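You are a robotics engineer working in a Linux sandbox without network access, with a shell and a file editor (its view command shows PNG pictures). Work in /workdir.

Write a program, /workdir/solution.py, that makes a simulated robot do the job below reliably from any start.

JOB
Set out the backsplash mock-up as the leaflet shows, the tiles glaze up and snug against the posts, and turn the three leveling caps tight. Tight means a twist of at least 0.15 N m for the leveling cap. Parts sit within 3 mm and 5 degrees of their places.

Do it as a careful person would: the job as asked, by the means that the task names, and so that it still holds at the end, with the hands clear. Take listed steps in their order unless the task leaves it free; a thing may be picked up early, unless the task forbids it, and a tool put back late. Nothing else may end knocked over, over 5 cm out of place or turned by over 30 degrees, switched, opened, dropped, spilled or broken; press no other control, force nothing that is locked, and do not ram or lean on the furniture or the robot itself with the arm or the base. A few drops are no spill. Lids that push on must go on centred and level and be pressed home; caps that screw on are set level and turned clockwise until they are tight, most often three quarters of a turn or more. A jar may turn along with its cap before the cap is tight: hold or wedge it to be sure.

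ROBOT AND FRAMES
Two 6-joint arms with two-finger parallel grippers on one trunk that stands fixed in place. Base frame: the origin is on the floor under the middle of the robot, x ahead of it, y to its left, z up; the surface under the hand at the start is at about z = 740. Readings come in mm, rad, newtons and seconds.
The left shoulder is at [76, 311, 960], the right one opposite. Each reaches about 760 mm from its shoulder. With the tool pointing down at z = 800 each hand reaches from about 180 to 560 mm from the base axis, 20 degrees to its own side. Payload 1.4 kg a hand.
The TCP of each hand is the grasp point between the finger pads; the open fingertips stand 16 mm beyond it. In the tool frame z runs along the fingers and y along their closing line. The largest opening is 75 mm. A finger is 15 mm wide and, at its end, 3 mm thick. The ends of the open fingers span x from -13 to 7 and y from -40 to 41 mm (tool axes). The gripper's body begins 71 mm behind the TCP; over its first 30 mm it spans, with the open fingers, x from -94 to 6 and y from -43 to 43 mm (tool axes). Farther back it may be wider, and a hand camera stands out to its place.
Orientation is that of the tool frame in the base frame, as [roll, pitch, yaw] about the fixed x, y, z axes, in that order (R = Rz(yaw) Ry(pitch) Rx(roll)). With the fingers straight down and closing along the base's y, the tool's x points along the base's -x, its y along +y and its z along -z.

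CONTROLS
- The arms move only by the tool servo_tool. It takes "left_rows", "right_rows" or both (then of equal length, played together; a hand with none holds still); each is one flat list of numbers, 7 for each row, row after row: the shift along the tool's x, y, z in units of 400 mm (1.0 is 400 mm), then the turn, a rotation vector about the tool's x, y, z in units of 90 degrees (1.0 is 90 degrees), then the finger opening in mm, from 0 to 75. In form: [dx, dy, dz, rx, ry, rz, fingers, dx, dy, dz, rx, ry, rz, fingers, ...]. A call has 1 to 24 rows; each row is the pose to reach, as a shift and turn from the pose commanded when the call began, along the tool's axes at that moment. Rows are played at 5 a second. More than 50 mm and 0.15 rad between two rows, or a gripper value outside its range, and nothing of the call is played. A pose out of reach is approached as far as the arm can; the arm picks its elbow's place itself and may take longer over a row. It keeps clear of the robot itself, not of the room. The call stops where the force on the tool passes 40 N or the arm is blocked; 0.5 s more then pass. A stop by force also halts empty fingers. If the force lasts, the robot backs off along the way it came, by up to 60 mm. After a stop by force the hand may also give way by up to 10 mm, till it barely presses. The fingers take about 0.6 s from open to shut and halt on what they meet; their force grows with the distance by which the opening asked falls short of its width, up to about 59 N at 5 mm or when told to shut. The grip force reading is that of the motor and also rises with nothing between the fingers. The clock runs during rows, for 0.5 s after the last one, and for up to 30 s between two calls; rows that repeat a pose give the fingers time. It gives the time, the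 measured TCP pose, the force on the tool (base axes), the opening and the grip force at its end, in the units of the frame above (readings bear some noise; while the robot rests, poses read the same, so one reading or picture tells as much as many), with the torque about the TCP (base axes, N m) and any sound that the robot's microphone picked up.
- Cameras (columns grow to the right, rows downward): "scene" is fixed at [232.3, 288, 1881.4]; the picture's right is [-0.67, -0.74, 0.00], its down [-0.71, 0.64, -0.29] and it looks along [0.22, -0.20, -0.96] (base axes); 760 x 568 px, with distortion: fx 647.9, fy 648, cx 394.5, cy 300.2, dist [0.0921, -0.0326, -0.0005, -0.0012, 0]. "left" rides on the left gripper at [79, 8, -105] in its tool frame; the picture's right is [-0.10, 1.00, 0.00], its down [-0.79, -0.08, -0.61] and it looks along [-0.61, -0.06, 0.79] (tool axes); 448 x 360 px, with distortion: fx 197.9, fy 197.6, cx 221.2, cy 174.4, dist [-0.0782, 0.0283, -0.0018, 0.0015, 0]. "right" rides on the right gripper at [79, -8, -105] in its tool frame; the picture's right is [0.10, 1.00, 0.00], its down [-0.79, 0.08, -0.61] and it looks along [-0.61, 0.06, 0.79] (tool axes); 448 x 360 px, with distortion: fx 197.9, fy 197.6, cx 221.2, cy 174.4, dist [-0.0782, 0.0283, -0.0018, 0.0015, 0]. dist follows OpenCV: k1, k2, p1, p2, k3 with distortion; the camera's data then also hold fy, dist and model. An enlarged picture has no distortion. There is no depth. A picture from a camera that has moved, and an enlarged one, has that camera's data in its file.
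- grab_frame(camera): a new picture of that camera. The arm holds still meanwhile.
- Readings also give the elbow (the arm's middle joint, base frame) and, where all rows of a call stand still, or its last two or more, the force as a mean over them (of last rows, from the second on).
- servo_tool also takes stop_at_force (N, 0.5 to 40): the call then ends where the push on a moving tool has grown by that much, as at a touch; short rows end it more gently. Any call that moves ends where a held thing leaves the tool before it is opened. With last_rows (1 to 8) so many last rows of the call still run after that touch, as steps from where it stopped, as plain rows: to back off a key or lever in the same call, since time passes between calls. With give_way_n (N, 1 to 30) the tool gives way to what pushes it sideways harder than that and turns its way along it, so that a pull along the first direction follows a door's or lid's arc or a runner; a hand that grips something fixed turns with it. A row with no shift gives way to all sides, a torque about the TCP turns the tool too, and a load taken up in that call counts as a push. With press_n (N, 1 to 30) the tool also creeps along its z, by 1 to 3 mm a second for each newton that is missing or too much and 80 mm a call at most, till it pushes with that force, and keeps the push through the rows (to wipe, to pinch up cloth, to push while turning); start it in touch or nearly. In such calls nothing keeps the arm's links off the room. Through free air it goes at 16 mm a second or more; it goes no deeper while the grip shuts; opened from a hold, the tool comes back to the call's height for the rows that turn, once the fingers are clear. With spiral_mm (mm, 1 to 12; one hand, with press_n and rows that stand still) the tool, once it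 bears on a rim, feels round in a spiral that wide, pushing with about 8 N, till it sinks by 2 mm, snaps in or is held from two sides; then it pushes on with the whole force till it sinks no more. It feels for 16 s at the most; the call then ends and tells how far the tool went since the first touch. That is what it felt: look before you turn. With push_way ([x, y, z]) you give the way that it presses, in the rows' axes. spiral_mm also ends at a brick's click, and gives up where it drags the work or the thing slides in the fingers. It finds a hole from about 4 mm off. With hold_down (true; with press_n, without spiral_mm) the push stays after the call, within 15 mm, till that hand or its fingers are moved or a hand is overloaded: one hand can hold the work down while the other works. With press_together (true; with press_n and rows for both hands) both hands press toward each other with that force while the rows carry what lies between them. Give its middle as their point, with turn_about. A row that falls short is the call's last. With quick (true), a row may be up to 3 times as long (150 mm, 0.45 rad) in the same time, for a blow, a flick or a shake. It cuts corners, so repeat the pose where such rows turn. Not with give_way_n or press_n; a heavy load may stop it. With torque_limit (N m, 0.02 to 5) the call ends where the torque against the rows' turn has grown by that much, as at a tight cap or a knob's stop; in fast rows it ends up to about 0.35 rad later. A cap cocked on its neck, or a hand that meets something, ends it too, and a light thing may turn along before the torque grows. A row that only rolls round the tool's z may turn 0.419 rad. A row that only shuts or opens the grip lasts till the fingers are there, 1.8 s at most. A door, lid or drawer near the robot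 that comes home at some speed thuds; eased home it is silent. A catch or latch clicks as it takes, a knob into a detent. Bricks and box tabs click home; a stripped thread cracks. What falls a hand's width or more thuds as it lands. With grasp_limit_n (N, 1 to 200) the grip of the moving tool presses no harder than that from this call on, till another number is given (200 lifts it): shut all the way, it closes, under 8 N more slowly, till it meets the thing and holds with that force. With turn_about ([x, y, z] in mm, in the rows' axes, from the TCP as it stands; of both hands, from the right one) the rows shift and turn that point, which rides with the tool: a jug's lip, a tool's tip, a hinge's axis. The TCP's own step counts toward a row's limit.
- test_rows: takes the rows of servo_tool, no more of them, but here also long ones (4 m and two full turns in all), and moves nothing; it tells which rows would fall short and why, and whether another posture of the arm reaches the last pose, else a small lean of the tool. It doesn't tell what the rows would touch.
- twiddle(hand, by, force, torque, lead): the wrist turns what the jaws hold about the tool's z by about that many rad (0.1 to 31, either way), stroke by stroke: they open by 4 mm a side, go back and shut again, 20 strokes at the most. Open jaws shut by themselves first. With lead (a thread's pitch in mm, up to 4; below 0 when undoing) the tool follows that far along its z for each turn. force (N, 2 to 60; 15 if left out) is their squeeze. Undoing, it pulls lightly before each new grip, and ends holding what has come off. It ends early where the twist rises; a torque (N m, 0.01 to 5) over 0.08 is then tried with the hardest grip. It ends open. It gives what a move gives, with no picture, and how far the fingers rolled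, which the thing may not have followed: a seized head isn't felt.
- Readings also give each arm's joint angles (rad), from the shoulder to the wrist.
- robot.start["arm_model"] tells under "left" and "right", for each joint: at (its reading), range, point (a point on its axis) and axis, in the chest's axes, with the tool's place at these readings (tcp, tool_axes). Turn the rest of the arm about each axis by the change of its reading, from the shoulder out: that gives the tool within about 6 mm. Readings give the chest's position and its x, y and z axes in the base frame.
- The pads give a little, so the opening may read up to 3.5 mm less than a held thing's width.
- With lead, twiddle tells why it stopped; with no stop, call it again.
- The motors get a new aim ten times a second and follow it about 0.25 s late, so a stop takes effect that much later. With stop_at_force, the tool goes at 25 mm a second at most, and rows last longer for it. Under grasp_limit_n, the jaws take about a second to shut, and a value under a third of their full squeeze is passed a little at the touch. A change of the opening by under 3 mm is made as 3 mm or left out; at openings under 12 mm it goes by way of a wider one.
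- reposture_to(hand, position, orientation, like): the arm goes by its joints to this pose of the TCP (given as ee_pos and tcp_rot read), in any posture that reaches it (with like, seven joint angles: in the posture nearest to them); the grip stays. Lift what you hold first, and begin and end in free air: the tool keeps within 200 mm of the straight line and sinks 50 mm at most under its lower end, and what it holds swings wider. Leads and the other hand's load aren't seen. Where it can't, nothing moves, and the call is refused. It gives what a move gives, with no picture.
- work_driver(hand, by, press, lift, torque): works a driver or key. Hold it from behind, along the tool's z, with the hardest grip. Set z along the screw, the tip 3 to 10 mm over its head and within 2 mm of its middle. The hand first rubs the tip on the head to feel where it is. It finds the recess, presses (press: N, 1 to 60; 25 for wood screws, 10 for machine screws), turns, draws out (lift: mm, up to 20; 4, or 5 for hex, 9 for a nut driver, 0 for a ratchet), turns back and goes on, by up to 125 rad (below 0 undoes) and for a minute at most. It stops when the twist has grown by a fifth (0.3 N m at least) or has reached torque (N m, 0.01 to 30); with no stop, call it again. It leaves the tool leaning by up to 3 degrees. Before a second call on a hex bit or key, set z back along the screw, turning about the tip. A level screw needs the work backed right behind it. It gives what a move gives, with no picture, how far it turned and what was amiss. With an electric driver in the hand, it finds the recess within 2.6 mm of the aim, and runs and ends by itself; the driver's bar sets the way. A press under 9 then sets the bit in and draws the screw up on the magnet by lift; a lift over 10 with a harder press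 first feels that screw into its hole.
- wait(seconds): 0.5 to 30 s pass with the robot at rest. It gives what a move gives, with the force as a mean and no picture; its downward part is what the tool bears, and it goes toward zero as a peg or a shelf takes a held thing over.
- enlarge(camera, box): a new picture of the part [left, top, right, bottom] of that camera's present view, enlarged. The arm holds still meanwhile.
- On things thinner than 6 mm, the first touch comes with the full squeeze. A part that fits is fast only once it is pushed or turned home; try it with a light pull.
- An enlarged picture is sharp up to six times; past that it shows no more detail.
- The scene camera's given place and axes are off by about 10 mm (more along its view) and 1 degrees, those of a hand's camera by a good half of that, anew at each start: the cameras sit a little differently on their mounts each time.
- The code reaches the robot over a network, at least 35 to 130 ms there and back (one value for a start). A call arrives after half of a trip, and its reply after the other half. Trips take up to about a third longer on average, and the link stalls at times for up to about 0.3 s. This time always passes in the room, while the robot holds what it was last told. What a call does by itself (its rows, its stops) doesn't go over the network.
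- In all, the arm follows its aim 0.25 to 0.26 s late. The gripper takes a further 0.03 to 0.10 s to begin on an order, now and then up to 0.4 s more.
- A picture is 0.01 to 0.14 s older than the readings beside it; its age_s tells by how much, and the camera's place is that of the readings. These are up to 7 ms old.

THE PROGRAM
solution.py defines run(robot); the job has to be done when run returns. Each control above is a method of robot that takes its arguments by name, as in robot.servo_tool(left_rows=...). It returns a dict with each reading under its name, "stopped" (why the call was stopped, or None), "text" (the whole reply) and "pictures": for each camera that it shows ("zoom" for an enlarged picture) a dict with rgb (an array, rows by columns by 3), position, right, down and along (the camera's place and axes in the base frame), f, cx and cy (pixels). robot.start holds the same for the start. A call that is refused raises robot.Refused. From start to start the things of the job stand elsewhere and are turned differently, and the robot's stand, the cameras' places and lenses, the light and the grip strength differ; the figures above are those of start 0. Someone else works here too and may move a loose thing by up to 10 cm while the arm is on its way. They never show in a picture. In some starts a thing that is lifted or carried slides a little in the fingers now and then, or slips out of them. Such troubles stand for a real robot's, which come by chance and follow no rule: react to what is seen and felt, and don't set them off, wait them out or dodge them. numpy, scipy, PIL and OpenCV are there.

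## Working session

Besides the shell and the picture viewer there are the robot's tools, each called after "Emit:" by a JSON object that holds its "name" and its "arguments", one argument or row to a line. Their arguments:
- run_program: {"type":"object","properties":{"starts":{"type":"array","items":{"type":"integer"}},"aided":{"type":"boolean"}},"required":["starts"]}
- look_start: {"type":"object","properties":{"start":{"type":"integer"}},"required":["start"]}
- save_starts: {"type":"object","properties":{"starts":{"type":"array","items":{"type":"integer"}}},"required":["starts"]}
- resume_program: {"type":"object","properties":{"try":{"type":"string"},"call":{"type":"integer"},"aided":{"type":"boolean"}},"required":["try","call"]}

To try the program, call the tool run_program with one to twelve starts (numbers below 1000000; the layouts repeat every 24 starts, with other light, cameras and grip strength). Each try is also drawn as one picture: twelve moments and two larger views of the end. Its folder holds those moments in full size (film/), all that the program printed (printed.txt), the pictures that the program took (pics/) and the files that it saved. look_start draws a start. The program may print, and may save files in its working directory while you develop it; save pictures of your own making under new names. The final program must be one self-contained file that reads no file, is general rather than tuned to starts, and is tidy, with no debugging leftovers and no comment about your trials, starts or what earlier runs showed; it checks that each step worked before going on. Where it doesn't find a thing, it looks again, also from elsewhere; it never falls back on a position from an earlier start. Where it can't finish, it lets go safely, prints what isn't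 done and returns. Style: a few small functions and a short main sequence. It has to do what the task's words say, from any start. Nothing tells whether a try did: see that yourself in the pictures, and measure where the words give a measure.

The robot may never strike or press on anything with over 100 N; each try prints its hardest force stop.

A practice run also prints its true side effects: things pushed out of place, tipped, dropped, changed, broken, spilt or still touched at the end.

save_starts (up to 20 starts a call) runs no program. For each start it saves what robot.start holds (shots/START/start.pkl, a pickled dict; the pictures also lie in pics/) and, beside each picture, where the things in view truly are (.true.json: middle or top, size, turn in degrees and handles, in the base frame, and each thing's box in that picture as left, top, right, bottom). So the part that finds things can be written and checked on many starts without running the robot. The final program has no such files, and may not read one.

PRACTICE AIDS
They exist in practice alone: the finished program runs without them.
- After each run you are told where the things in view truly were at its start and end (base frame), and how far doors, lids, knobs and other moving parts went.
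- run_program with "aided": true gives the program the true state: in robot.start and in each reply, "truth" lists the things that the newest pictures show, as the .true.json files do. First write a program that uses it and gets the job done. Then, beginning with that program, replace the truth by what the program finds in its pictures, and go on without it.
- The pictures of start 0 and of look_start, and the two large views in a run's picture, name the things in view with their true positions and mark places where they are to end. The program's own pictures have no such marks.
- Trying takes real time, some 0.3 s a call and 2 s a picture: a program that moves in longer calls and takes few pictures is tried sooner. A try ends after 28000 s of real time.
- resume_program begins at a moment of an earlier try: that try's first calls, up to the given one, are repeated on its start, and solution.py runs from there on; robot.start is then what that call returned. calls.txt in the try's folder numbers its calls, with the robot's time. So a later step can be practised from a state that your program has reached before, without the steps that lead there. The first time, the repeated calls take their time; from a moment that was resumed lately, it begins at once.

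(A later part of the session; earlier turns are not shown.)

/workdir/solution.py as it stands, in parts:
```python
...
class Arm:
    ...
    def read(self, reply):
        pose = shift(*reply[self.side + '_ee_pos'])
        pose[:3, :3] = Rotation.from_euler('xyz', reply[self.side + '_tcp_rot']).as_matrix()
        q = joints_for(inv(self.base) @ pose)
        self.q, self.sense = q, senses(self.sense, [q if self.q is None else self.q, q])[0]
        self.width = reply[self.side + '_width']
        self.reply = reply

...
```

View /workdir/runs/037_start34/film.png

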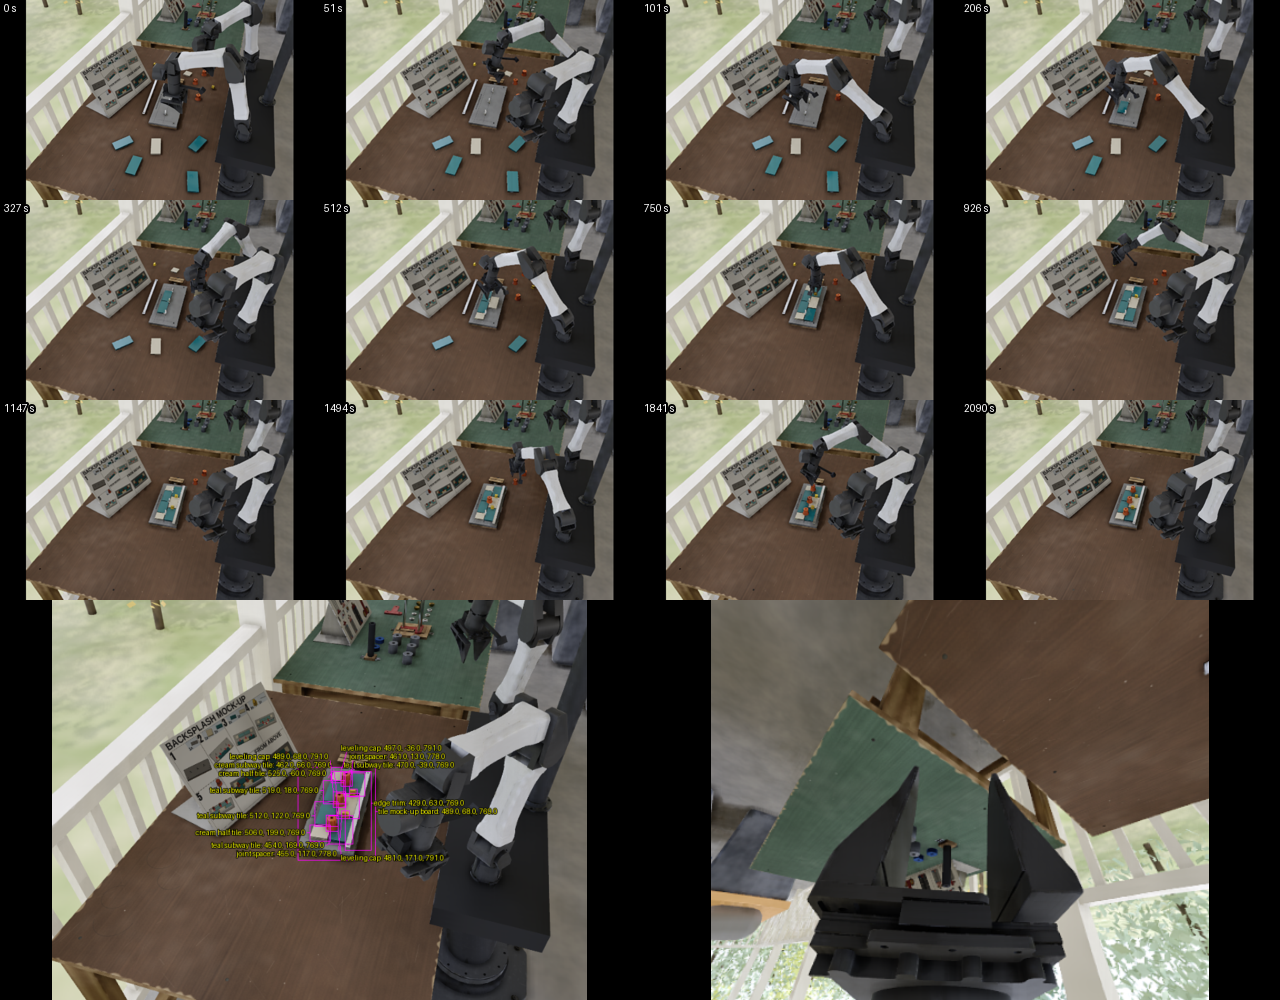

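```bash
cd /workdir/dev; ls; wc -l src/*; cat build.py
```

```text
build.py
cal009.pkl
cal_006_start0.pkl
cal_006_start25.pkl
dbg.py
e1.py
e10.py
e11.py
e12.py
e13.py
e2.py
e3.py
e4.py
e5.py
e6.py
e7.py
e8.py
e9.py
ed.py
full.py
jt.py
kin0.py
lib.py
log.py
m1.py
m10.py
m2.py
m3.py
m4.py
m5.py
m6.py
m7.py
m8.py
m9.py
mont.py
nocap.py
notes.py
nt.sh
ov.py
p1.py
p10.py
p11.py
p12.py
p2.py
p3.py
p4.py
p5.py
p6.py
p7.py
p8.py
p9.py
res.py
sm.sh
src
src_v17
src_v20
src_v30
src_v32
src_v33
src_v36
t1.py
t10.py
t11.py
t12.py
t13.py
t14.py
t15.py
t16.py
t17.py
t18.py
t19.py
t2.py
t20.py
t21.py
t22.py
t23.py
t24.py
t25.py
t26.py
t27.py
t28.py
t29.py
t3.py
t30.py
t31.py
t32.py
t33.py
t34.py
t35.py
t36.py
t37.py
t38.py
t39.py
t4.py
t40.py
t41.py
t5.py
t6.py
t7.py
t8.py
t9.py
tl.py
traj.py
util.py
v0.py
   81 src/10_geo.py
  140 src/20_shapes.py
  246 src/30_arm.py
  203 src/40_vision.py
   83 src/42_map.py
   36 src/44_calib.py
  281 src/50_bench.py
  277 src/60_plan.py
  403 src/70_skills.py
   58 src/80_job.py
 1808 total
import sys,glob,pickle,base64,zlib
src=''.join(open(f).read() for f in sorted(glob.glob('/workdir/dev/src/*.py')))
for f in sys.argv[1:]:
    if f.startswith('ck='):
        CKS={}
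        for x in f[3:].split(','):
            r,n=x.split(':');ck=pickle.load(open(f'/workdir/runs/{r}/log.pkl','rb'))[1][n];print('resume',r,'at call',ck[0]);CKS[x]=ck
        src+='\n\nCKS=pickle.loads(zlib.decompress(base64.b64decode(%r)))\n'%base64.b64encode(zlib.compress(pickle.dumps(CKS)))
    else: src+='\n\n'+open('/workdir/dev/'+f).read()
open('/workdir/solution.py','w').write(src.rstrip()+'\n')
```

```bash
cd /workdir/dev; cat src/80_job*
```

```text
# ---------------------------------------------------------------- the job

def set_aside(bench):
    """Puts down what the hands hold."""
    for arm in bench.arms:
        if arm.held:
            relief = Relief(bench.all_but(arm.held))
            spots = np.vstack(free_spots(relief, bench.top, arm.held)[:, None] @ symmetries(arm.held.kind))
            cost = effort(relief, arm, shift(z=5) @ spots @ inv(arm.grasp), GRIPS[arm.held.kind].wide)
            put_down(bench, arm, spots[np.argmin(cost + norm(spots[:, :2, 3] - arm.pose[:2, 3], axis=1) / 300)])


def fill(bench, slot, place, secure):
    """Brings a part to the slot and secures it there; takes it again until it sits right."""
    for _ in range(8):
        try:
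            set_aside(bench)
            if not bench.part_in(slot):
                place(bench, fetch(bench, slot), slot)
            part = bench.part_in(slot)
            if secure(bench, part):
                return
            part.slot, part.measured = None, False
        except Trouble as trouble:
            print('Trying again:', trouble)
    raise Trouble('%s is not in place' % slot)


def in_order(bench, slots):
    """The slots of a step; of the joints, that nearer to the loose spacers comes first."""
    spacers = [thing.place for thing in bench.things if thing.kind == 'spacer']
    if slots is SPACERS and spacers:
        return sorted(slots, key=lambda slot: norm((bench.board.pose @ slot.seat)[:3, 3] - np.mean(spacers, 0)))
    return slots


STEPS = [(FAR_ROW, lay_far_tile, snug_far_tile), (NEAR_ROW, lay_near_tile, snug_near_tile),
         (SPACERS, set_spacer, snug_spacer), ([TRIM], hang_trim, snug_trim), (CAPS, start_cap, tighten)]


def run(robot):
    bench = Bench(robot)
    try:
        bench.take_stock()
        for slots, place, secure in STEPS:
            for slot in in_order(bench, slots):
                fill(bench, slot, place, secure)
                bench.done.append(slot)
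    except (Trouble, robot.Refused) as trouble:
        print('Stopped: %s.  Not done: %s.' % (trouble, '; '.join(str(slot) for slot in SLOTS if slot not in bench.done)))
    try:
        set_aside(bench)
        for arm in bench.arms:
            bench.travel(arm, arm.parked)
    except (Trouble, robot.Refused) as trouble:
        print('The arms are not parked: %s.' % trouble)
```

```bash
cd /workdir/dev; cp -r src src_v38; cat dbg.py full.py; python3 build.py dbg.py full.py; python3 -c "import ast;ast.parse(open('/workdir/solution.py').read())"
```

```text
import pickle,copy,traceback,base64,zlib
np.set_printoptions(precision=1,suppress=True,linewidth=190)
LOG=[];CK={};LIMIT=[4500]
class Proxy:
    def __init__(s,r,n=0): s.r=r;s.start=dict(r.start,pictures={'left':dict(f=198,cx=222,cy=177),'right':dict(f=198,cx=222,cy=177),**r.start.get('pictures',{})});s.Refused=r.Refused;s.n=n;s.t=0;s.truth=r.start.get('truth')
    def __getattr__(s,k):
        def f(**a):
            if s.t>LIMIT[0]:raise SystemError('time limit')
            rep=getattr(s.r,k)(**a);s.n+=1;s.t=rep.get('time',s.t);s.truth=rep.get('truth',s.truth)
            if k!='enlarge':LOG.append(('call',s.n,k,{x:y for x,y in a.items() if 'rows' not in x},{x:y for x,y in rep.items() if x not in('pictures','truth')}))
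            elif 'truth' in rep:LOG.append(('truth',s.n,rep['truth']))
            return rep
        return f
P=[None]
_vi=View.__init__
def _view(s,arm,*a,**k):
    _vi(s,arm,*a,**k);s.n=P[0].n;LOG.append(('view',s.n,dict(side=arm.side,q=s.q,sense=s.sense,width=s.width,f=s.f,centre=s.centre,errors=arm.errors)))
View.__init__=_view
_fi=Fit.__init__
def _fit(s,view,kind,guess,*a,**k):
    _fi(s,view,kind,guess,*a,**k)
    if kind!='board' or s.score>.5:LOG.append(('fit',view.n,kind,s.score,s.seen,guess,s.pose,np.float32(view.pixels(carry(s.seen,s.points))) if s.score else None,getattr(s,'hits',None)))
Fit.__init__=_fit
_pl=Arm.play
def _play(s,aims,*a,**k):
    r=_pl(s,aims,*a,**k);LOG.append(('aim',P[0].n,s.side,s.aim,s.q,s.sense));return r
Arm.play=_play
def note(*a):
    t=' '.join(f'{x:.2f}' if isinstance(x,float) else str(x) for x in a);LOG.append(('note',P[0].n,f'[{P[0].n} t{P[0].t:.0f}] {t}'))
def st(p): return to_step(p)*[1,1,1,1/DEG,1/DEG,1/DEG]
def checkpoint(b,name):
    CK[name]=(P[0].n,dict(arms=[{k:(b.things.index(v) if k=='held' and v else v) for k,v in vars(a).items() if k not in('robot','reply')} for a in b.arms],top=b.top.corners,
      things=[(t.kind,t.pose,t.solids[0].corners if t.kind=='leaflet' else None,ALL.index(t.slot) if t.slot else None,t.measured) for t in b.things]));CK[name]=pickle.loads(pickle.dumps(CK[name]));note('checkpoint',name)
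ALL=FAR_ROW+NEAR_ROW+SPACERS+[TRIM]+CAPS
def restore(robot,ck):
    n,d=ck;P[0].n=n;b=Bench(robot);b.top=Solid(d['top'])
    for k,p,c,s,m in d['things']:
        t=Thing(k,p,None if c is None else [Solid(c)]);t.slot=None if s is None else ALL[s];t.measured=m;b.things.append(t)
    b.board=b.things[0];b.done=[t.slot for t in b.things if t.slot]
    for a,x in zip(b.arms,d['arms']):
        vars(a).update(x)
        if a.held is not None:a.held=b.things[a.held]
    return b
def harness(robot,f):
    P[0]=Proxy(robot)
    try: f(P[0])
    except Exception: note(traceback.format_exc());print(traceback.format_exc()[-120:])
    try: final(robot)
    except Exception: note(traceback.format_exc())
    pickle.dump((LOG,CK),open('log.pkl','wb'));print('calls',P[0].n,'t',P[0].t)
def resumed(robot):
    def d(ck): return sum(np.abs(Arm(robot,a['side']).q-a['q']).sum() for a in ck[1]['arms'])
    ck=min(CKS.values(),key=d);b=restore(robot,ck);note('resumed',d(ck));return b
def traced(name,show):
    f=globals()[name]
    def g(*a,**k):
        r=f(*a,**k);note(name,*show(r,*a));return r
    globals()[name]=g
def true_of(b,t):
    T=P[0].truth or [];N={'teal tile':'teal sub','cream tile':'cream sub','half tile':'half','spacer':'spacer','trim':'trim','cap':'cap'}[t.kind]
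    B=[x for x in T if 'board' in x['name']];C=[x for x in T if N in x['name']]
    if not B or not C:return None
    B=shift(*B[0]['centre'][:2],764)@turn(Z,B[0]['yaw']*DEG);me=inv(b.board.pose)@t.pose
    x=min(C,key=lambda x:norm((inv(B)@shift(*x['centre']))[:2,3]-me[:2,3]));p=inv(B)@shift(*x['centre'])@turn(Z,x['yaw']*DEG)
    return np.array([*(p-me)[:2,3],x['foot_top_z'][0]-764-me[2,3],((yaw_of(p)-yaw_of(me))/DEG+90*(t.kind=='spacer')+90)%180-90,x['tilt']])
traced('pick',lambda r,b,p:(p.thing.kind,p.arm.side[0],'c',float(p.cost),'lean',round(np.degrees(np.arccos(-p.grasp[2,2]))),'stage' if p.spot is not None else '','w',p.arm.width,('exp %d'%(48+2*(abs(p.grasp[1,1])>.7)) if p.thing.kind=='half tile' else ''),st(p.arm.grasp@squared(p.thing.kind,p.grasp))))
traced('drag',lambda r,b,p:(p.thing.kind,p.arm.side[0],'to',p.spot[:2,3],'got',p.thing.place[:2]))
traced('inspect',lambda r,b,t:(t.slot.kind,t.slot.seat[:2,3].round(),r,'true-me',true_of(b,t)))
_ex=Bench.examine
def _examine(b,t):
    was=t.pose;r=_ex(b,t);d=st(inv(was)@t.pose)
    if not r or norm(d[:2])>6 or (abs(d[5])>3 and 'tile' in t.kind and abs(abs(d[5])-90)>4):note('examine',t.kind,r,t.place[:2],'vs exp',d[[0,1,5]])
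    return r
Bench.examine=_examine
_la=Bench.look_again
def _look(b):
    n=len(b.things);_la(b);note('look_again',[(t.kind,t.place[:2].round()) for t in b.things[n:]])
Bench.look_again=_look

import builtins
def print(*a):
    if a and str(a[0]).startswith('Trying'):note('TROUBLE',*a[1:])
    else:builtins.print(*a)
traced('push',lambda r,b,t,w,a:(w[:2],[(x.side[0],round(x.opening+12)) for x in b.arms if not x.is_parked]))
traced('plan_righting',lambda r,b,t:(t.kind,float(r.cost),'tilt',round(np.degrees(np.arccos(t.pose[2,2]))),'to',None if r.spot is None else round(np.degrees(np.arccos(r.spot[2,2])))))
traced('find_joint',lambda r,*a:(r,))
traced('lower_into',lambda r,b,a,*k:(float(r),(inv(b.board.pose)@a.pose@a.grasp)[:3,3],st(inv(b.board.pose)@a.pose@a.grasp@inv(a.grasp)@inv(k[0]())@b.board.pose)[3:]))
_me=Bench.measure_end
def _ends(b,t,e=None):
    was=t.pose;r=_me(b,t,e)
    if not e:note('end',bool(r),st(inv(was)@t.pose),'true-me',true_of(b,t))
    return r
Bench.measure_end=_ends
traced('hole_miss',lambda r,b,t,p:(p,r,'tilt',(true_of(b,t) if P[0].truth else [None])[-1]))
_mh=Bench.measure_held
def _held(b,a):
    g=a.grasp;r=_mh(b,a);d=st(inv(g)@a.grasp)
    sc=[round(l[3],2) for l in LOG[-2:] if l[0]=='fit']
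    if a.grasp is g or abs(d).max()>1.5:note('held',sc,d)
Bench.measure_held=_held

def final(robot):
    T=robot.grab_frame(camera='scene').get('truth')
    if not T:return
    B=[x for x in T if 'board' in x['name']][0];B=shift(*B['centre'][:2],764)@turn(Z,B['yaw']*DEG);out=[]
    N={'teal tile':'teal sub','cream tile':'cream sub','half tile':'half','spacer':'spacer','trim':'trim','cap':'cap'}
    for s in SLOTS:
        C=[x for x in T if N[s.kind] in x['name']]
        if not C:out.append(s.kind[:2]+' ?');continue
        x=min(C,key=lambda x:norm((inv(B)@shift(*x['centre']))[:2,3]-s.seat[:2,3]));p=inv(B)@shift(*x['centre'])@turn(Z,x['yaw']*DEG)
        d=(p-s.seat)[:2,3]+(np.array([.6*np.sign(s.seat[0,3]),0]) if s in NEAR_ROW else 0)
        out.append(s.kind[:2]+(' --' if norm(d)>20 else ' %.1f,%.1f,z%d'%(*d,x['foot_top_z'][0]-764)+('' if s.kind=='cap' else ',%d'%round((yaw_of(p)/DEG+90)%180-90))+(' t%d'%x['tilt'] if x['tilt'] else '')))
    LOG.append(('final',P[0].n,' | '.join(out)))
_fill=fill
def fill(b,slot,*a):
    BB[0]=b
    if len(CK)==0:note(''.join(t.kind[:2] for t in b.things));checkpoint(b,'stock')
    _fill(b,slot,*a);checkpoint(b,str(ALL.index(slot)))
BB=[None]
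def tc(b,t):
    C=min([x for x in P[0].truth or [] if 'cap' in x['name']],key=lambda x:norm(np.array(x['centre'][:2])-t.place[:2]),default=None)
    return () if not C else ('true',C['foot_top_z'][0]-774,C['yaw'],C['tilt'])
_hc=height_of_cap;HS=[]
def height_of_cap(b,a,c):
    h=_hc(b,a,c);HS.append('%.1f'%h+('/%d'%tc(b,c)[1] if tc(b,c) else ''));return h
_bt=bears_twist
def bears_twist(*a):
    r=_bt(*a);HS.append('T' if r else 'f');return r
_ti=tighten
def tighten(b,c):
    try:return _ti(b,c)
    finally:note('tighten',' '.join(HS),*tc(b,c));HS.clear()
STEPS[-1]=(CAPS,start_cap,tighten)
traced('plan_turning',lambda r,*a:(float(r.cost),r.arm.side,len(r.grasp),'lean',round(np.degrees(np.arccos(-r.grasp[0,2,2])))))
_run=run
def run(robot): harness(robot,_run)
```

```bash
cd /workdir/dev; cat src/70_skills*
```

```text
# ---------------------------------------------------------------- taking and putting down

def approach(bench, plan, opening):
    """Brings the hand over a thing, makes sure that it is still there, and gives the tool pose at it."""
    arm, thing, expected = plan.arm, plan.thing, plan.thing.place
    if not np.isfinite(plan.cost):
        raise Trouble('the %s is out of reach' % thing.kind)
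    bench.travel(arm, arm.joints(shift(z=HOVER) @ thing.pose @ plan.grasp), opening)
    if not bench.measure(arm, thing) or norm(thing.place - expected) > 12:
        thing.measured = False
        raise Trouble('the %s is not where it was' % thing.kind)
    return thing.pose @ plan.grasp


def pick(bench, plan):
    """Takes a thing.  The fingers centre and square it; the readings tell the rest of the grasp."""
    arm, thing = plan.arm, plan.thing
    tool = approach(bench, plan, GRIPS[thing.kind].wide)
    arm.glide(shift(z=16) @ tool)
    arm.settle_at(tool)
    arm.steer(tool, (1.2, 2, 2), flat(tool, 0))
    arm.grip(0)
    arm.held, thing.slot = thing, None
    arm.grasp = to_pose(to_step(inv(arm.pose) @ tool) * (1, 0, 1, 0, 1, 0)) @ inv(squared(thing.kind, plan.grasp))
    arm.check_hold()
    if thing.kind == 'half tile' and (arm.width > 48) != (abs(plan.grasp[Y, Y]) > 0.7):
        arm.grasp = arm.grasp @ turn(Z, 90 * DEG)
        let_go(arm)
        raise Trouble('the half tile lies the other way round')
    arm.glide(shift(z=25) @ arm.pose)


def let_go(arm, rise=30):
    thing = arm.held
    thing.pose, arm.held = arm.pose @ arm.grasp, None
    arm.grip(arm.width + 11)
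    arm.glide(shift(z=14) @ arm.pose, shift(z=rise) @ arm.pose)


def put_down(bench, arm, spot):
    thing = arm.held
    bench.travel(arm, arm.joints(shift(z=25) @ spot @ inv(arm.grasp)))
    arm.glide(shift(z=-3) @ spot @ inv(arm.grasp), pace=0.15)
    arm.glide(arm.pose)
    let_go(arm)
    thing.pose, thing.measured = flat(thing.pose, TABLE), False


def drag(bench, plan):
    """Presses a fingertip on the thing and slides it to the plan's spot."""
    arm, thing = plan.arm, plan.thing
    expected, start = thing.place, approach(bench, plan, 0)
    move = (plan.spot[:3, 3] - expected)[:2]
    arm.settle_at(shift(z=4) @ start)
    arm.steer(start, (1.5, 1.5, 5))
    arm.glide(start, pace=0.1, force=-1.5 * UP)
    arm.glide(start, force=-4.5 * UP)
    arm.glide(shift(*move) @ start, pace=0.25, force=np.append(3 * move / norm(move), -4.5))
    end = arm.pose
    arm.glide(end)
    arm.glide(shift(z=25) @ end)
    thing.pose, thing.measured = shift(*(end - start)[:2, 3]) @ thing.pose, False


def fetch(bench, slot):
    """Gets a part for the slot into a hand that can put it there."""
    for _ in range(10):
        things = bench.loose(slot.kind)
        plan = min((plan_move(bench, thing, slot) for thing in things), key=lambda plan: plan.cost)
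        if not np.isfinite(plan.cost):
            drag(bench, min((plan_drag(bench, thing) for thing in things), key=lambda plan: plan.cost))
            continue
        pick(bench, plan)
        if plan.spot is None:
            return plan
        put_down(bench, plan.arm, plan.spot)
    raise Trouble('no %s could be taken' % slot.kind)


# ---------------------------------------------------------------- work on the board

def hover_over(bench, plan, slot, height):
    """Brings the held part over its slot and measures the board; gives the tool pose for an offset from the seat."""
    arm, relief = plan.arm, Relief(bench.all_but(plan.thing))
    seat = seatings(slot)[0][placing_costs(relief, arm, bench.board, slot, squared(slot.kind, plan.grasp[None])).argmin()]
    bench.hover(arm, shift(z=height) @ slot.way[0] @ seat @ inv(arm.grasp))

    def tool(offset=np.eye(4), z=0.0):
        return bench.board.pose @ shift(z=z) @ offset @ seat @ inv(arm.grasp)

    return arm, tool


def offset_of(bench, thing):
    """How far a part is from its seat: x and y along the board, z, and its turn in degrees."""
    pose = inv(bench.board.pose) @ thing.pose
    spin, period = (yaw_of(pose) - yaw_of(thing.slot.seat)) / DEG, 180
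    return np.append(pose[:3, 3] - thing.slot.seat[:3, 3], (spin + period / 2) % period - period / 2)


def inspect(bench, thing):
    """Measures a part against the board, both in one view, and gives its offset from its seat."""
    for lean, spin in VIEWPOINTS:
        arm = bench.face(thing.place, lean, 0, spin, 230 if thing.kind == 'trim' else 170)
        if arm and bench.measure_board(arm):
            guess = flat(inv(bench.board.pose) @ thing.pose, thing.slot.seat[2, 3])
            fit = best_fit(bench.close_up(arm, thing), thing.kind, bench.board.pose @ around(guess, 4, 1),
                           [3, 3, 0.2, 0.002, 0.002, 0.04], others=bench.all_but(thing), search=3)
            if fit.score > GOOD:
                thing.pose, thing.measured = fit.pose, True
                return offset_of(bench, thing)
    bench.locate_board()
    thing.slot, thing.measured = None, False
    raise Trouble('the %s is not to be seen in its place' % thing.kind)


def leave_in(arm, slot):
    arm.glide(arm.pose)
    arm.held.slot = slot
    let_go(arm)


def lay_far_tile(bench, plan, slot):
    """Slides the tile in against the posts."""
    arm, tool = hover_over(bench, plan, slot, 24)
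    arm.settle_at(tool(slot.way[0], 4))
    arm.steer(tool(slot.way[0], 3), (1.2, 1.2, 1), bench.board.pose)
    arm.glide(tool(slot.way[0], 0), pace=0.1, relax=False)
    arm.glide(*[tool(offset, -0.5) for offset in slot.way], pace=0.06)
    arm.glide(tool(slot.way[-1], -1), pace=0.1, force=bench.board.pose[:3, :3] @ slot.press - 0.7 * UP)
    leave_in(arm, slot)


def snug_far_tile(bench, tile):
    """Slides the tile up to the posts where it is not there yet; tells whether it lies right."""
    for attempt in range(3):
        x, y, _, spin = inspect(bench, tile)
        if max(abs(x), abs(y), abs(spin)) > 4.5:
            return False
        if max(abs(x) - 0.4, y, abs(spin) - 0.6) < 0.9 + 0.3 * attempt:
            if tile.slot in BETWEEN_POSTS:
                tile.pose = shift(*-x * bench.board.pose[:3, X]) @ tile.pose
            return True
        drag(bench, plan_slide(bench, tile, 1.5 * np.array(tile.slot.press)))
        tile.pose = bench.board.pose @ tile.slot.seat
    return False


def lay_near_tile(bench, plan, slot):
    """Lays the tile before its place, where the fingers have room."""
    arm, tool = hover_over(bench, plan, slot, 24)
    arm.settle_at(tool(slot.way[0], 2.5))
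    bench.measure_board(arm)
    arm.steer(tool(slot.way[0], 2), (0.6, 2, 1), bench.board.pose)
    arm.held.slot = slot
    let_go(arm)


def push(bench, tile, way, beyond):
    """Pushes a tile along one of the board's axes to its seat and so far beyond, by opening the fingers behind it."""
    plan, move = plan_push(bench, tile, way), way * -(offset_of(bench, tile)[:3] @ way)
    if not np.isfinite(plan.cost):
        return drag(bench, plan_slide(bench, tile, move + beyond * way))
    arm, openings = plan.arm, np.arange(0, 76, 5)
    fingers = FINGER_EDGES + np.multiply.outer(openings / 2, np.sign(FINGER_EDGES) * (0, 1, 0))
    bench.hover(arm, shift(z=HOVER) @ plan.grasp, 0)
    for rise in (0, 2):
        arm.settle_at(shift(z=rise) @ bench.board.pose @ plan.grasp)
        arm.steer(bench.board.pose @ plan.grasp, (1.2, 1.2, 0.5), bench.board.pose)
        bench.measure_board(arm)
        if carry(arm.pose, FINGER_EDGES)[:, Z].min() > bench.board.place[Z] + 0.7:
            break
    for extra in (beyond, 0, 0, 0):
        edges = carry(inv(bench.board.pose @ tile.slot.seat) @ arm.pose, fingers)
        reaches = np.where(edges[..., Z] < TILE_THICK + 0.5, edges @ way, -999).max(1)
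        opening = np.interp(extra - tile.corners.max(0) @ np.abs(way), reaches, openings)
        if opening > arm.opening + 2:
            arm.grip(min(max(opening, arm.opening + 3), 75))
    arm.grip(max(arm.opening - 12, 0))
    arm.glide(shift(z=30) @ arm.pose)
    tile.pose = shift(*bench.board.pose[:3, :3] @ move) @ tile.pose


def snug_near_tile(bench, tile):
    """Pushes the tile up to its post and then along it; tells whether it came to lie right."""
    side = np.sign(tile.slot.seat[X, 3])
    for leeway in np.arange(0.8, 1.7, 0.1):
        x, y, _, spin = inspect(bench, tile)
        if max(abs(x), abs(y + 15), abs(spin)) > 17:
            return False
        if side * x < -leeway:
            drag(bench, plan_slide(bench, tile, (2 * side, 0, 0)))
        elif max(-y, abs(spin)) > leeway:
            push(bench, tile, np.array([0, 1, 0]), 2.5)
        elif abs(x) > leeway:
            push(bench, tile, np.array([-np.sign(x), 0, 0]), 0)
        else:
            return True
    drag(bench, plan_slide(bench, tile, (0, -15, 0)))
    return False


def lower_into(bench, arm, aim, within, depth):
    """Lines the held part up over the tool pose that `aim` gives, and dips; tells how far it sank past that pose."""
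    arm.settle_at(shift(z=3.5) @ aim())
    bench.measure_board(arm)
    rim = aim()
    arm.steer(shift(z=-depth / 4) @ rim, within, bench.board.pose)
    arm.dip(rim[Z, 3] - depth)
    return (rim - arm.pose)[Z, 3]


def find_joint(bench, arm, slot):
    """The x of the tile edges on both sides of a spacer's slot, in the board's frame."""
    view, edges = View(arm, carry(bench.board.pose, [slot.seat[:3, 3]])[0], 1.8), []
    for tile in bench.things:
        if tile.slot in NEAR_ROW and abs((tile.slot.seat - slot.seat)[X, 3]) < 60:
            fit = best_fit(view, tile.kind, tile.pose @ shift((0, 2, -2, 4, -4, 6, -6)), [1.5, 1, 0.2, 0.002, 0.002, 0.015],
                           others=bench.all_but(tile), search=2)
            tile.pose = fit.pose if fit.score > GOOD else tile.pose
            ends = carry(inv(bench.board.pose) @ tile.pose, [(-50, 0, 0), (50, 0, 0)])[:, X]
            edges.append(ends[np.abs(ends - slot.seat[X, 3]).argmin()])
    return np.sort(edges)


def set_spacer(bench, plan, slot):
    """Lowers the spacer's tapered blade into the joint, all the way if it has to wedge the tiles apart."""
    arm, tool = hover_over(bench, plan, slot, 22)
    for aside in (0, 0, 0.7, -0.7, 0, 1.4, -1.4, 0):
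        edges = find_joint(bench, arm, slot)
        offset = shift(edges.mean() - slot.seat[X, 3] + aside)
        if lower_into(bench, arm, lambda: tool(offset, BLADE), (0.35, 1.0, 1.0), 4) > 2.4:
            break
        arm.glide(tool(offset, 20))
        bench.measure_held(arm)
        bench.measure_board(arm)
    else:
        raise Trouble('%s does not go in' % slot)
    if np.ptp(edges) < 3.7:
        arm.glide(tool(offset), pace=0.08, force=-UP)
    leave_in(arm, slot)


def open_joint(bench, slot):
    """Slides the outer tile away where the joint has got too narrow for its spacer."""
    side = np.sign(slot.seat[X, 3])
    middle, outer = bench.part_in(NEAR_ROW[0]), bench.part_in(NEAR_ROW[1 if side < 0 else 2])
    for _ in range(3):
        if side * (inspect(bench, middle) - inspect(bench, outer))[X] < 1.8:
            break
        drag(bench, plan_slide(bench, outer, (3 * side, 0, 0)))


def close_row(bench):
    """Pushes the near row against the posts, and from its ends against the spacers, the worst fault first."""
    for leeway in np.arange(0.8, 1.7, 0.1):
        faults = []
        for tile in map(bench.part_in, NEAR_ROW):
            (x, y, _, spin), side = inspect(bench, tile), np.sign(tile.slot.seat[X, 3])
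            faults += [(side * x, tile, (-side, 0, 0), 0), (max(-y, abs(spin)) - 0.5, tile, (0, 1, 0), 2.5)]
        fault, tile, way, beyond = max(faults, key=lambda fault: fault[0])
        if fault < leeway:
            return
        push(bench, tile, np.array(way), beyond)
    raise Trouble('the near row does not close up')


def snug_spacer(bench, spacer):
    """Makes room for the other spacer or, once both are in, closes up the row; tells whether this one sits right."""
    other = next(slot for slot in SPACERS if slot is not spacer.slot)
    if bench.part_in(other):
        close_row(bench)
    else:
        open_joint(bench, other)
    x, y, _, spin = inspect(bench, spacer)
    return max(abs(x) if bench.part_in(other) else 0, abs(y), abs(spin) / 1.8) < 2.2


def about(slot, motion):
    """A motion round a slot, as an offset in the board's frame."""
    middle = shift(*slot.seat[:2, 3])
    return middle @ motion @ inv(middle)


def hang_trim(bench, plan, slot):
    """Rests the trim on the pins, swings it gently till it sinks, and lays it against the tiles."""
    arm, tool = hover_over(bench, plan, slot, 25)
    for aside, steps in ((-1, 3), (-2.5, 5), (0, 5)):
        arm.settle_at(tool(shift(y=aside), 14))
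        bench.measure_board(arm)
        for along, swing in [(0, 0), (0, 1.5)] + [(1.8 * (k + 1) * side, 1.5) for k in range(steps) for side in (-1, 1)]:
            arm.glide(*tool(about(slot, shift(along, aside) @ turn(Z, swing * SWING)), 6), pace=0.1, force=-1.5 * UP)
            if (inv(bench.board.pose) @ arm.pose @ arm.grasp)[Z, 3] < 7.5:
                arm.glide(*tool(about(slot, shift(along) @ turn(Z, 1.5 * SWING)), 6), pace=0.1,
                          force=1.5 * (bench.board.pose[:3, Y] - UP))
                return leave_in(arm, slot)
        arm.glide(shift(z=14) @ arm.pose, pace=0.1)
        bench.measure_held(arm)
    raise Trouble('the trim does not find its pins')


def hole_miss(bench, trim, pin):
    """How far the trim's hole is from sitting on the pin at that x of the board."""
    end, top = pin * np.sign(trim.pose[:3, X] @ bench.board.pose[:3, X]), trim.corners[:, Z].max()
    view = bench.measure_end(trim, end)
    if not view:
        trim.slot, trim.measured = None, False
        raise Trouble('the trim is not to be seen in its place')
    hole, eye = carry(inv(bench.board.pose), [carry(trim.pose, [(end, 0, top)])[0], view.pose[:3, 3]])
    if hole[Z] < top + 3:
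        hole += (eye - hole) * (top - hole[Z]) / (eye - hole)[Z]
    return hole - (pin, PIN_Y, top)


def snug_trim(bench, trim):
    """Nudges the trim towards the tiles while only one of its holes is on a pin; tells whether both are."""
    for leeway in (2.8, 3.4, 4):
        misses = np.array([hole_miss(bench, trim, pin) for pin in PINS])
        seated = (norm(misses[:, :2], axis=1) < leeway) & (misses[:, Z] < 1)
        if seated.all():
            return True
        if seated.any():
            trim.pose = bench.board.pose @ shift(y=misses[:, Y].mean()) @ TRIM.seat
            push(bench, trim, np.array([0, 1, 0]), 3)
            trim.pose = bench.board.pose @ TRIM.seat
    return False


def start_cap(bench, plan, slot):
    """Lowers the cap over its post and starts it on the thread."""
    arm, tool = hover_over(bench, plan, slot, 36)
    for x, y in ((0, 0), (0, 0), (1.8, 0), (-1.8, 0), (0, 1.8), (0, -1.8)):
        if lower_into(bench, arm, lambda: tool(shift(x, y), POST_HEIGHT - TILE_THICK), (0.6, 0.6, 10), 7) > 4.5:
            arm.glide(tool(z=THREAD - 1), pace=0.1, force=-UP)
            arm.glide(tool(about(slot, FIRST_TURN), THREAD - 1.5), force=-UP)
            return leave_in(arm, slot)
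        arm.glide(tool(z=36))
        bench.measure_held(arm)
    raise Trouble('%s does not go over its post' % slot)


def height_of_cap(bench, arm, cap):
    """Measures how high the cap still is over its seat."""
    seat = bench.board.pose @ cap.slot.seat
    guess = seat @ shift(z=offset_of(bench, cap)[Z])
    view = bench.close_up(arm, cap)
    for aside in (0.7, 4):
        fit = Fit(view, 'cap', guess, [aside, aside, 2, 0.005, 0.005, 0.01], search=4 + aside)
        if fit.score > 0.6:
            break
    if fit.score < 0.4:
        cap.slot, cap.measured = None, False
        raise Trouble('the cap is not on its post')
    height = np.clip((fit.pose - seat)[Z, 3], 0, THREAD)
    cap.pose = seat @ shift(z=height)
    return height


def bears_twist(bench, arm, slot):
    """Twists the cap with the hardest grip; tells whether it bore well over the twist that counts as tight."""
    arm.grip(0)
    for _ in range(2):
        onward = bench.board.pose @ about(slot, turn(Z, -DEG)) @ inv(bench.board.pose)
        arm.glide(onward @ arm.pose, force=(0, 0, 0, 0, 0, -2000 * TIGHT), relax=False)
    lag = arm.aim - arm.q - arm.lead(arm.q)
    twist = (abs(lag[5]) - FRICTION[5]) * STIFFNESS[5] / abs(arm.pose[Z, Z])
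    arm.glide(arm.pose)
    return twist > 1.9 * TIGHT


def tighten(bench, cap):
    """Turns the cap down stroke by stroke, with a grip so light that it slips at the seat, till it is tight."""
    plan, wide = plan_turning(bench, cap), GRIPS['cap'].wide
    if not np.isfinite(plan.cost):
        raise Trouble('%s cannot be turned' % cap.slot)
    arm, sinking = plan.arm, np.arange(len(plan.grasp)) * PITCH / 36

    def stroke(height):
        return bench.board.pose @ cap.slot.seat @ shift(z=np.maximum(height - sinking, 0)) @ plan.grasp

    bench.hover(arm, cap.slot.seat @ shift(z=THREAD + 35) @ plan.grasp[0], wide)
    height = height_of_cap(bench, arm, cap)
    to_go, tight = height + 1, False
    arm.settle_at(stroke(height)[0])
    for _ in range(int(2 * THREAD / sinking[-1])):
        tight = to_go < 0 and bears_twist(bench, arm, cap.slot)
        if tight:
            break
        arm.grip(0, grasp_limit_n=12)
        arm.glide(*stroke(height)[1:], pace=0.85, torque_limit=0.25)
        arm.grip(wide, grasp_limit_n=200)
        reached = norm(to_step(inv(arm.pose) @ stroke(height))[:, 3:], axis=1).argmin()
        cap.pose = shift(z=-min(sinking[reached], height)) @ cap.pose
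        arm.glide(*stroke(height - sinking[reached])[reached::-1], pace=1.2)
        height = height_of_cap(bench, arm, cap)
        to_go = max(to_go - sinking[reached if height > 2.5 else -1], height - 2.5)
    arm.grip(wide)
    arm.glide(shift(z=30) @ arm.pose)
    if not tight:
        raise Trouble('%s does not get tight' % cap.slot)
    return True
```

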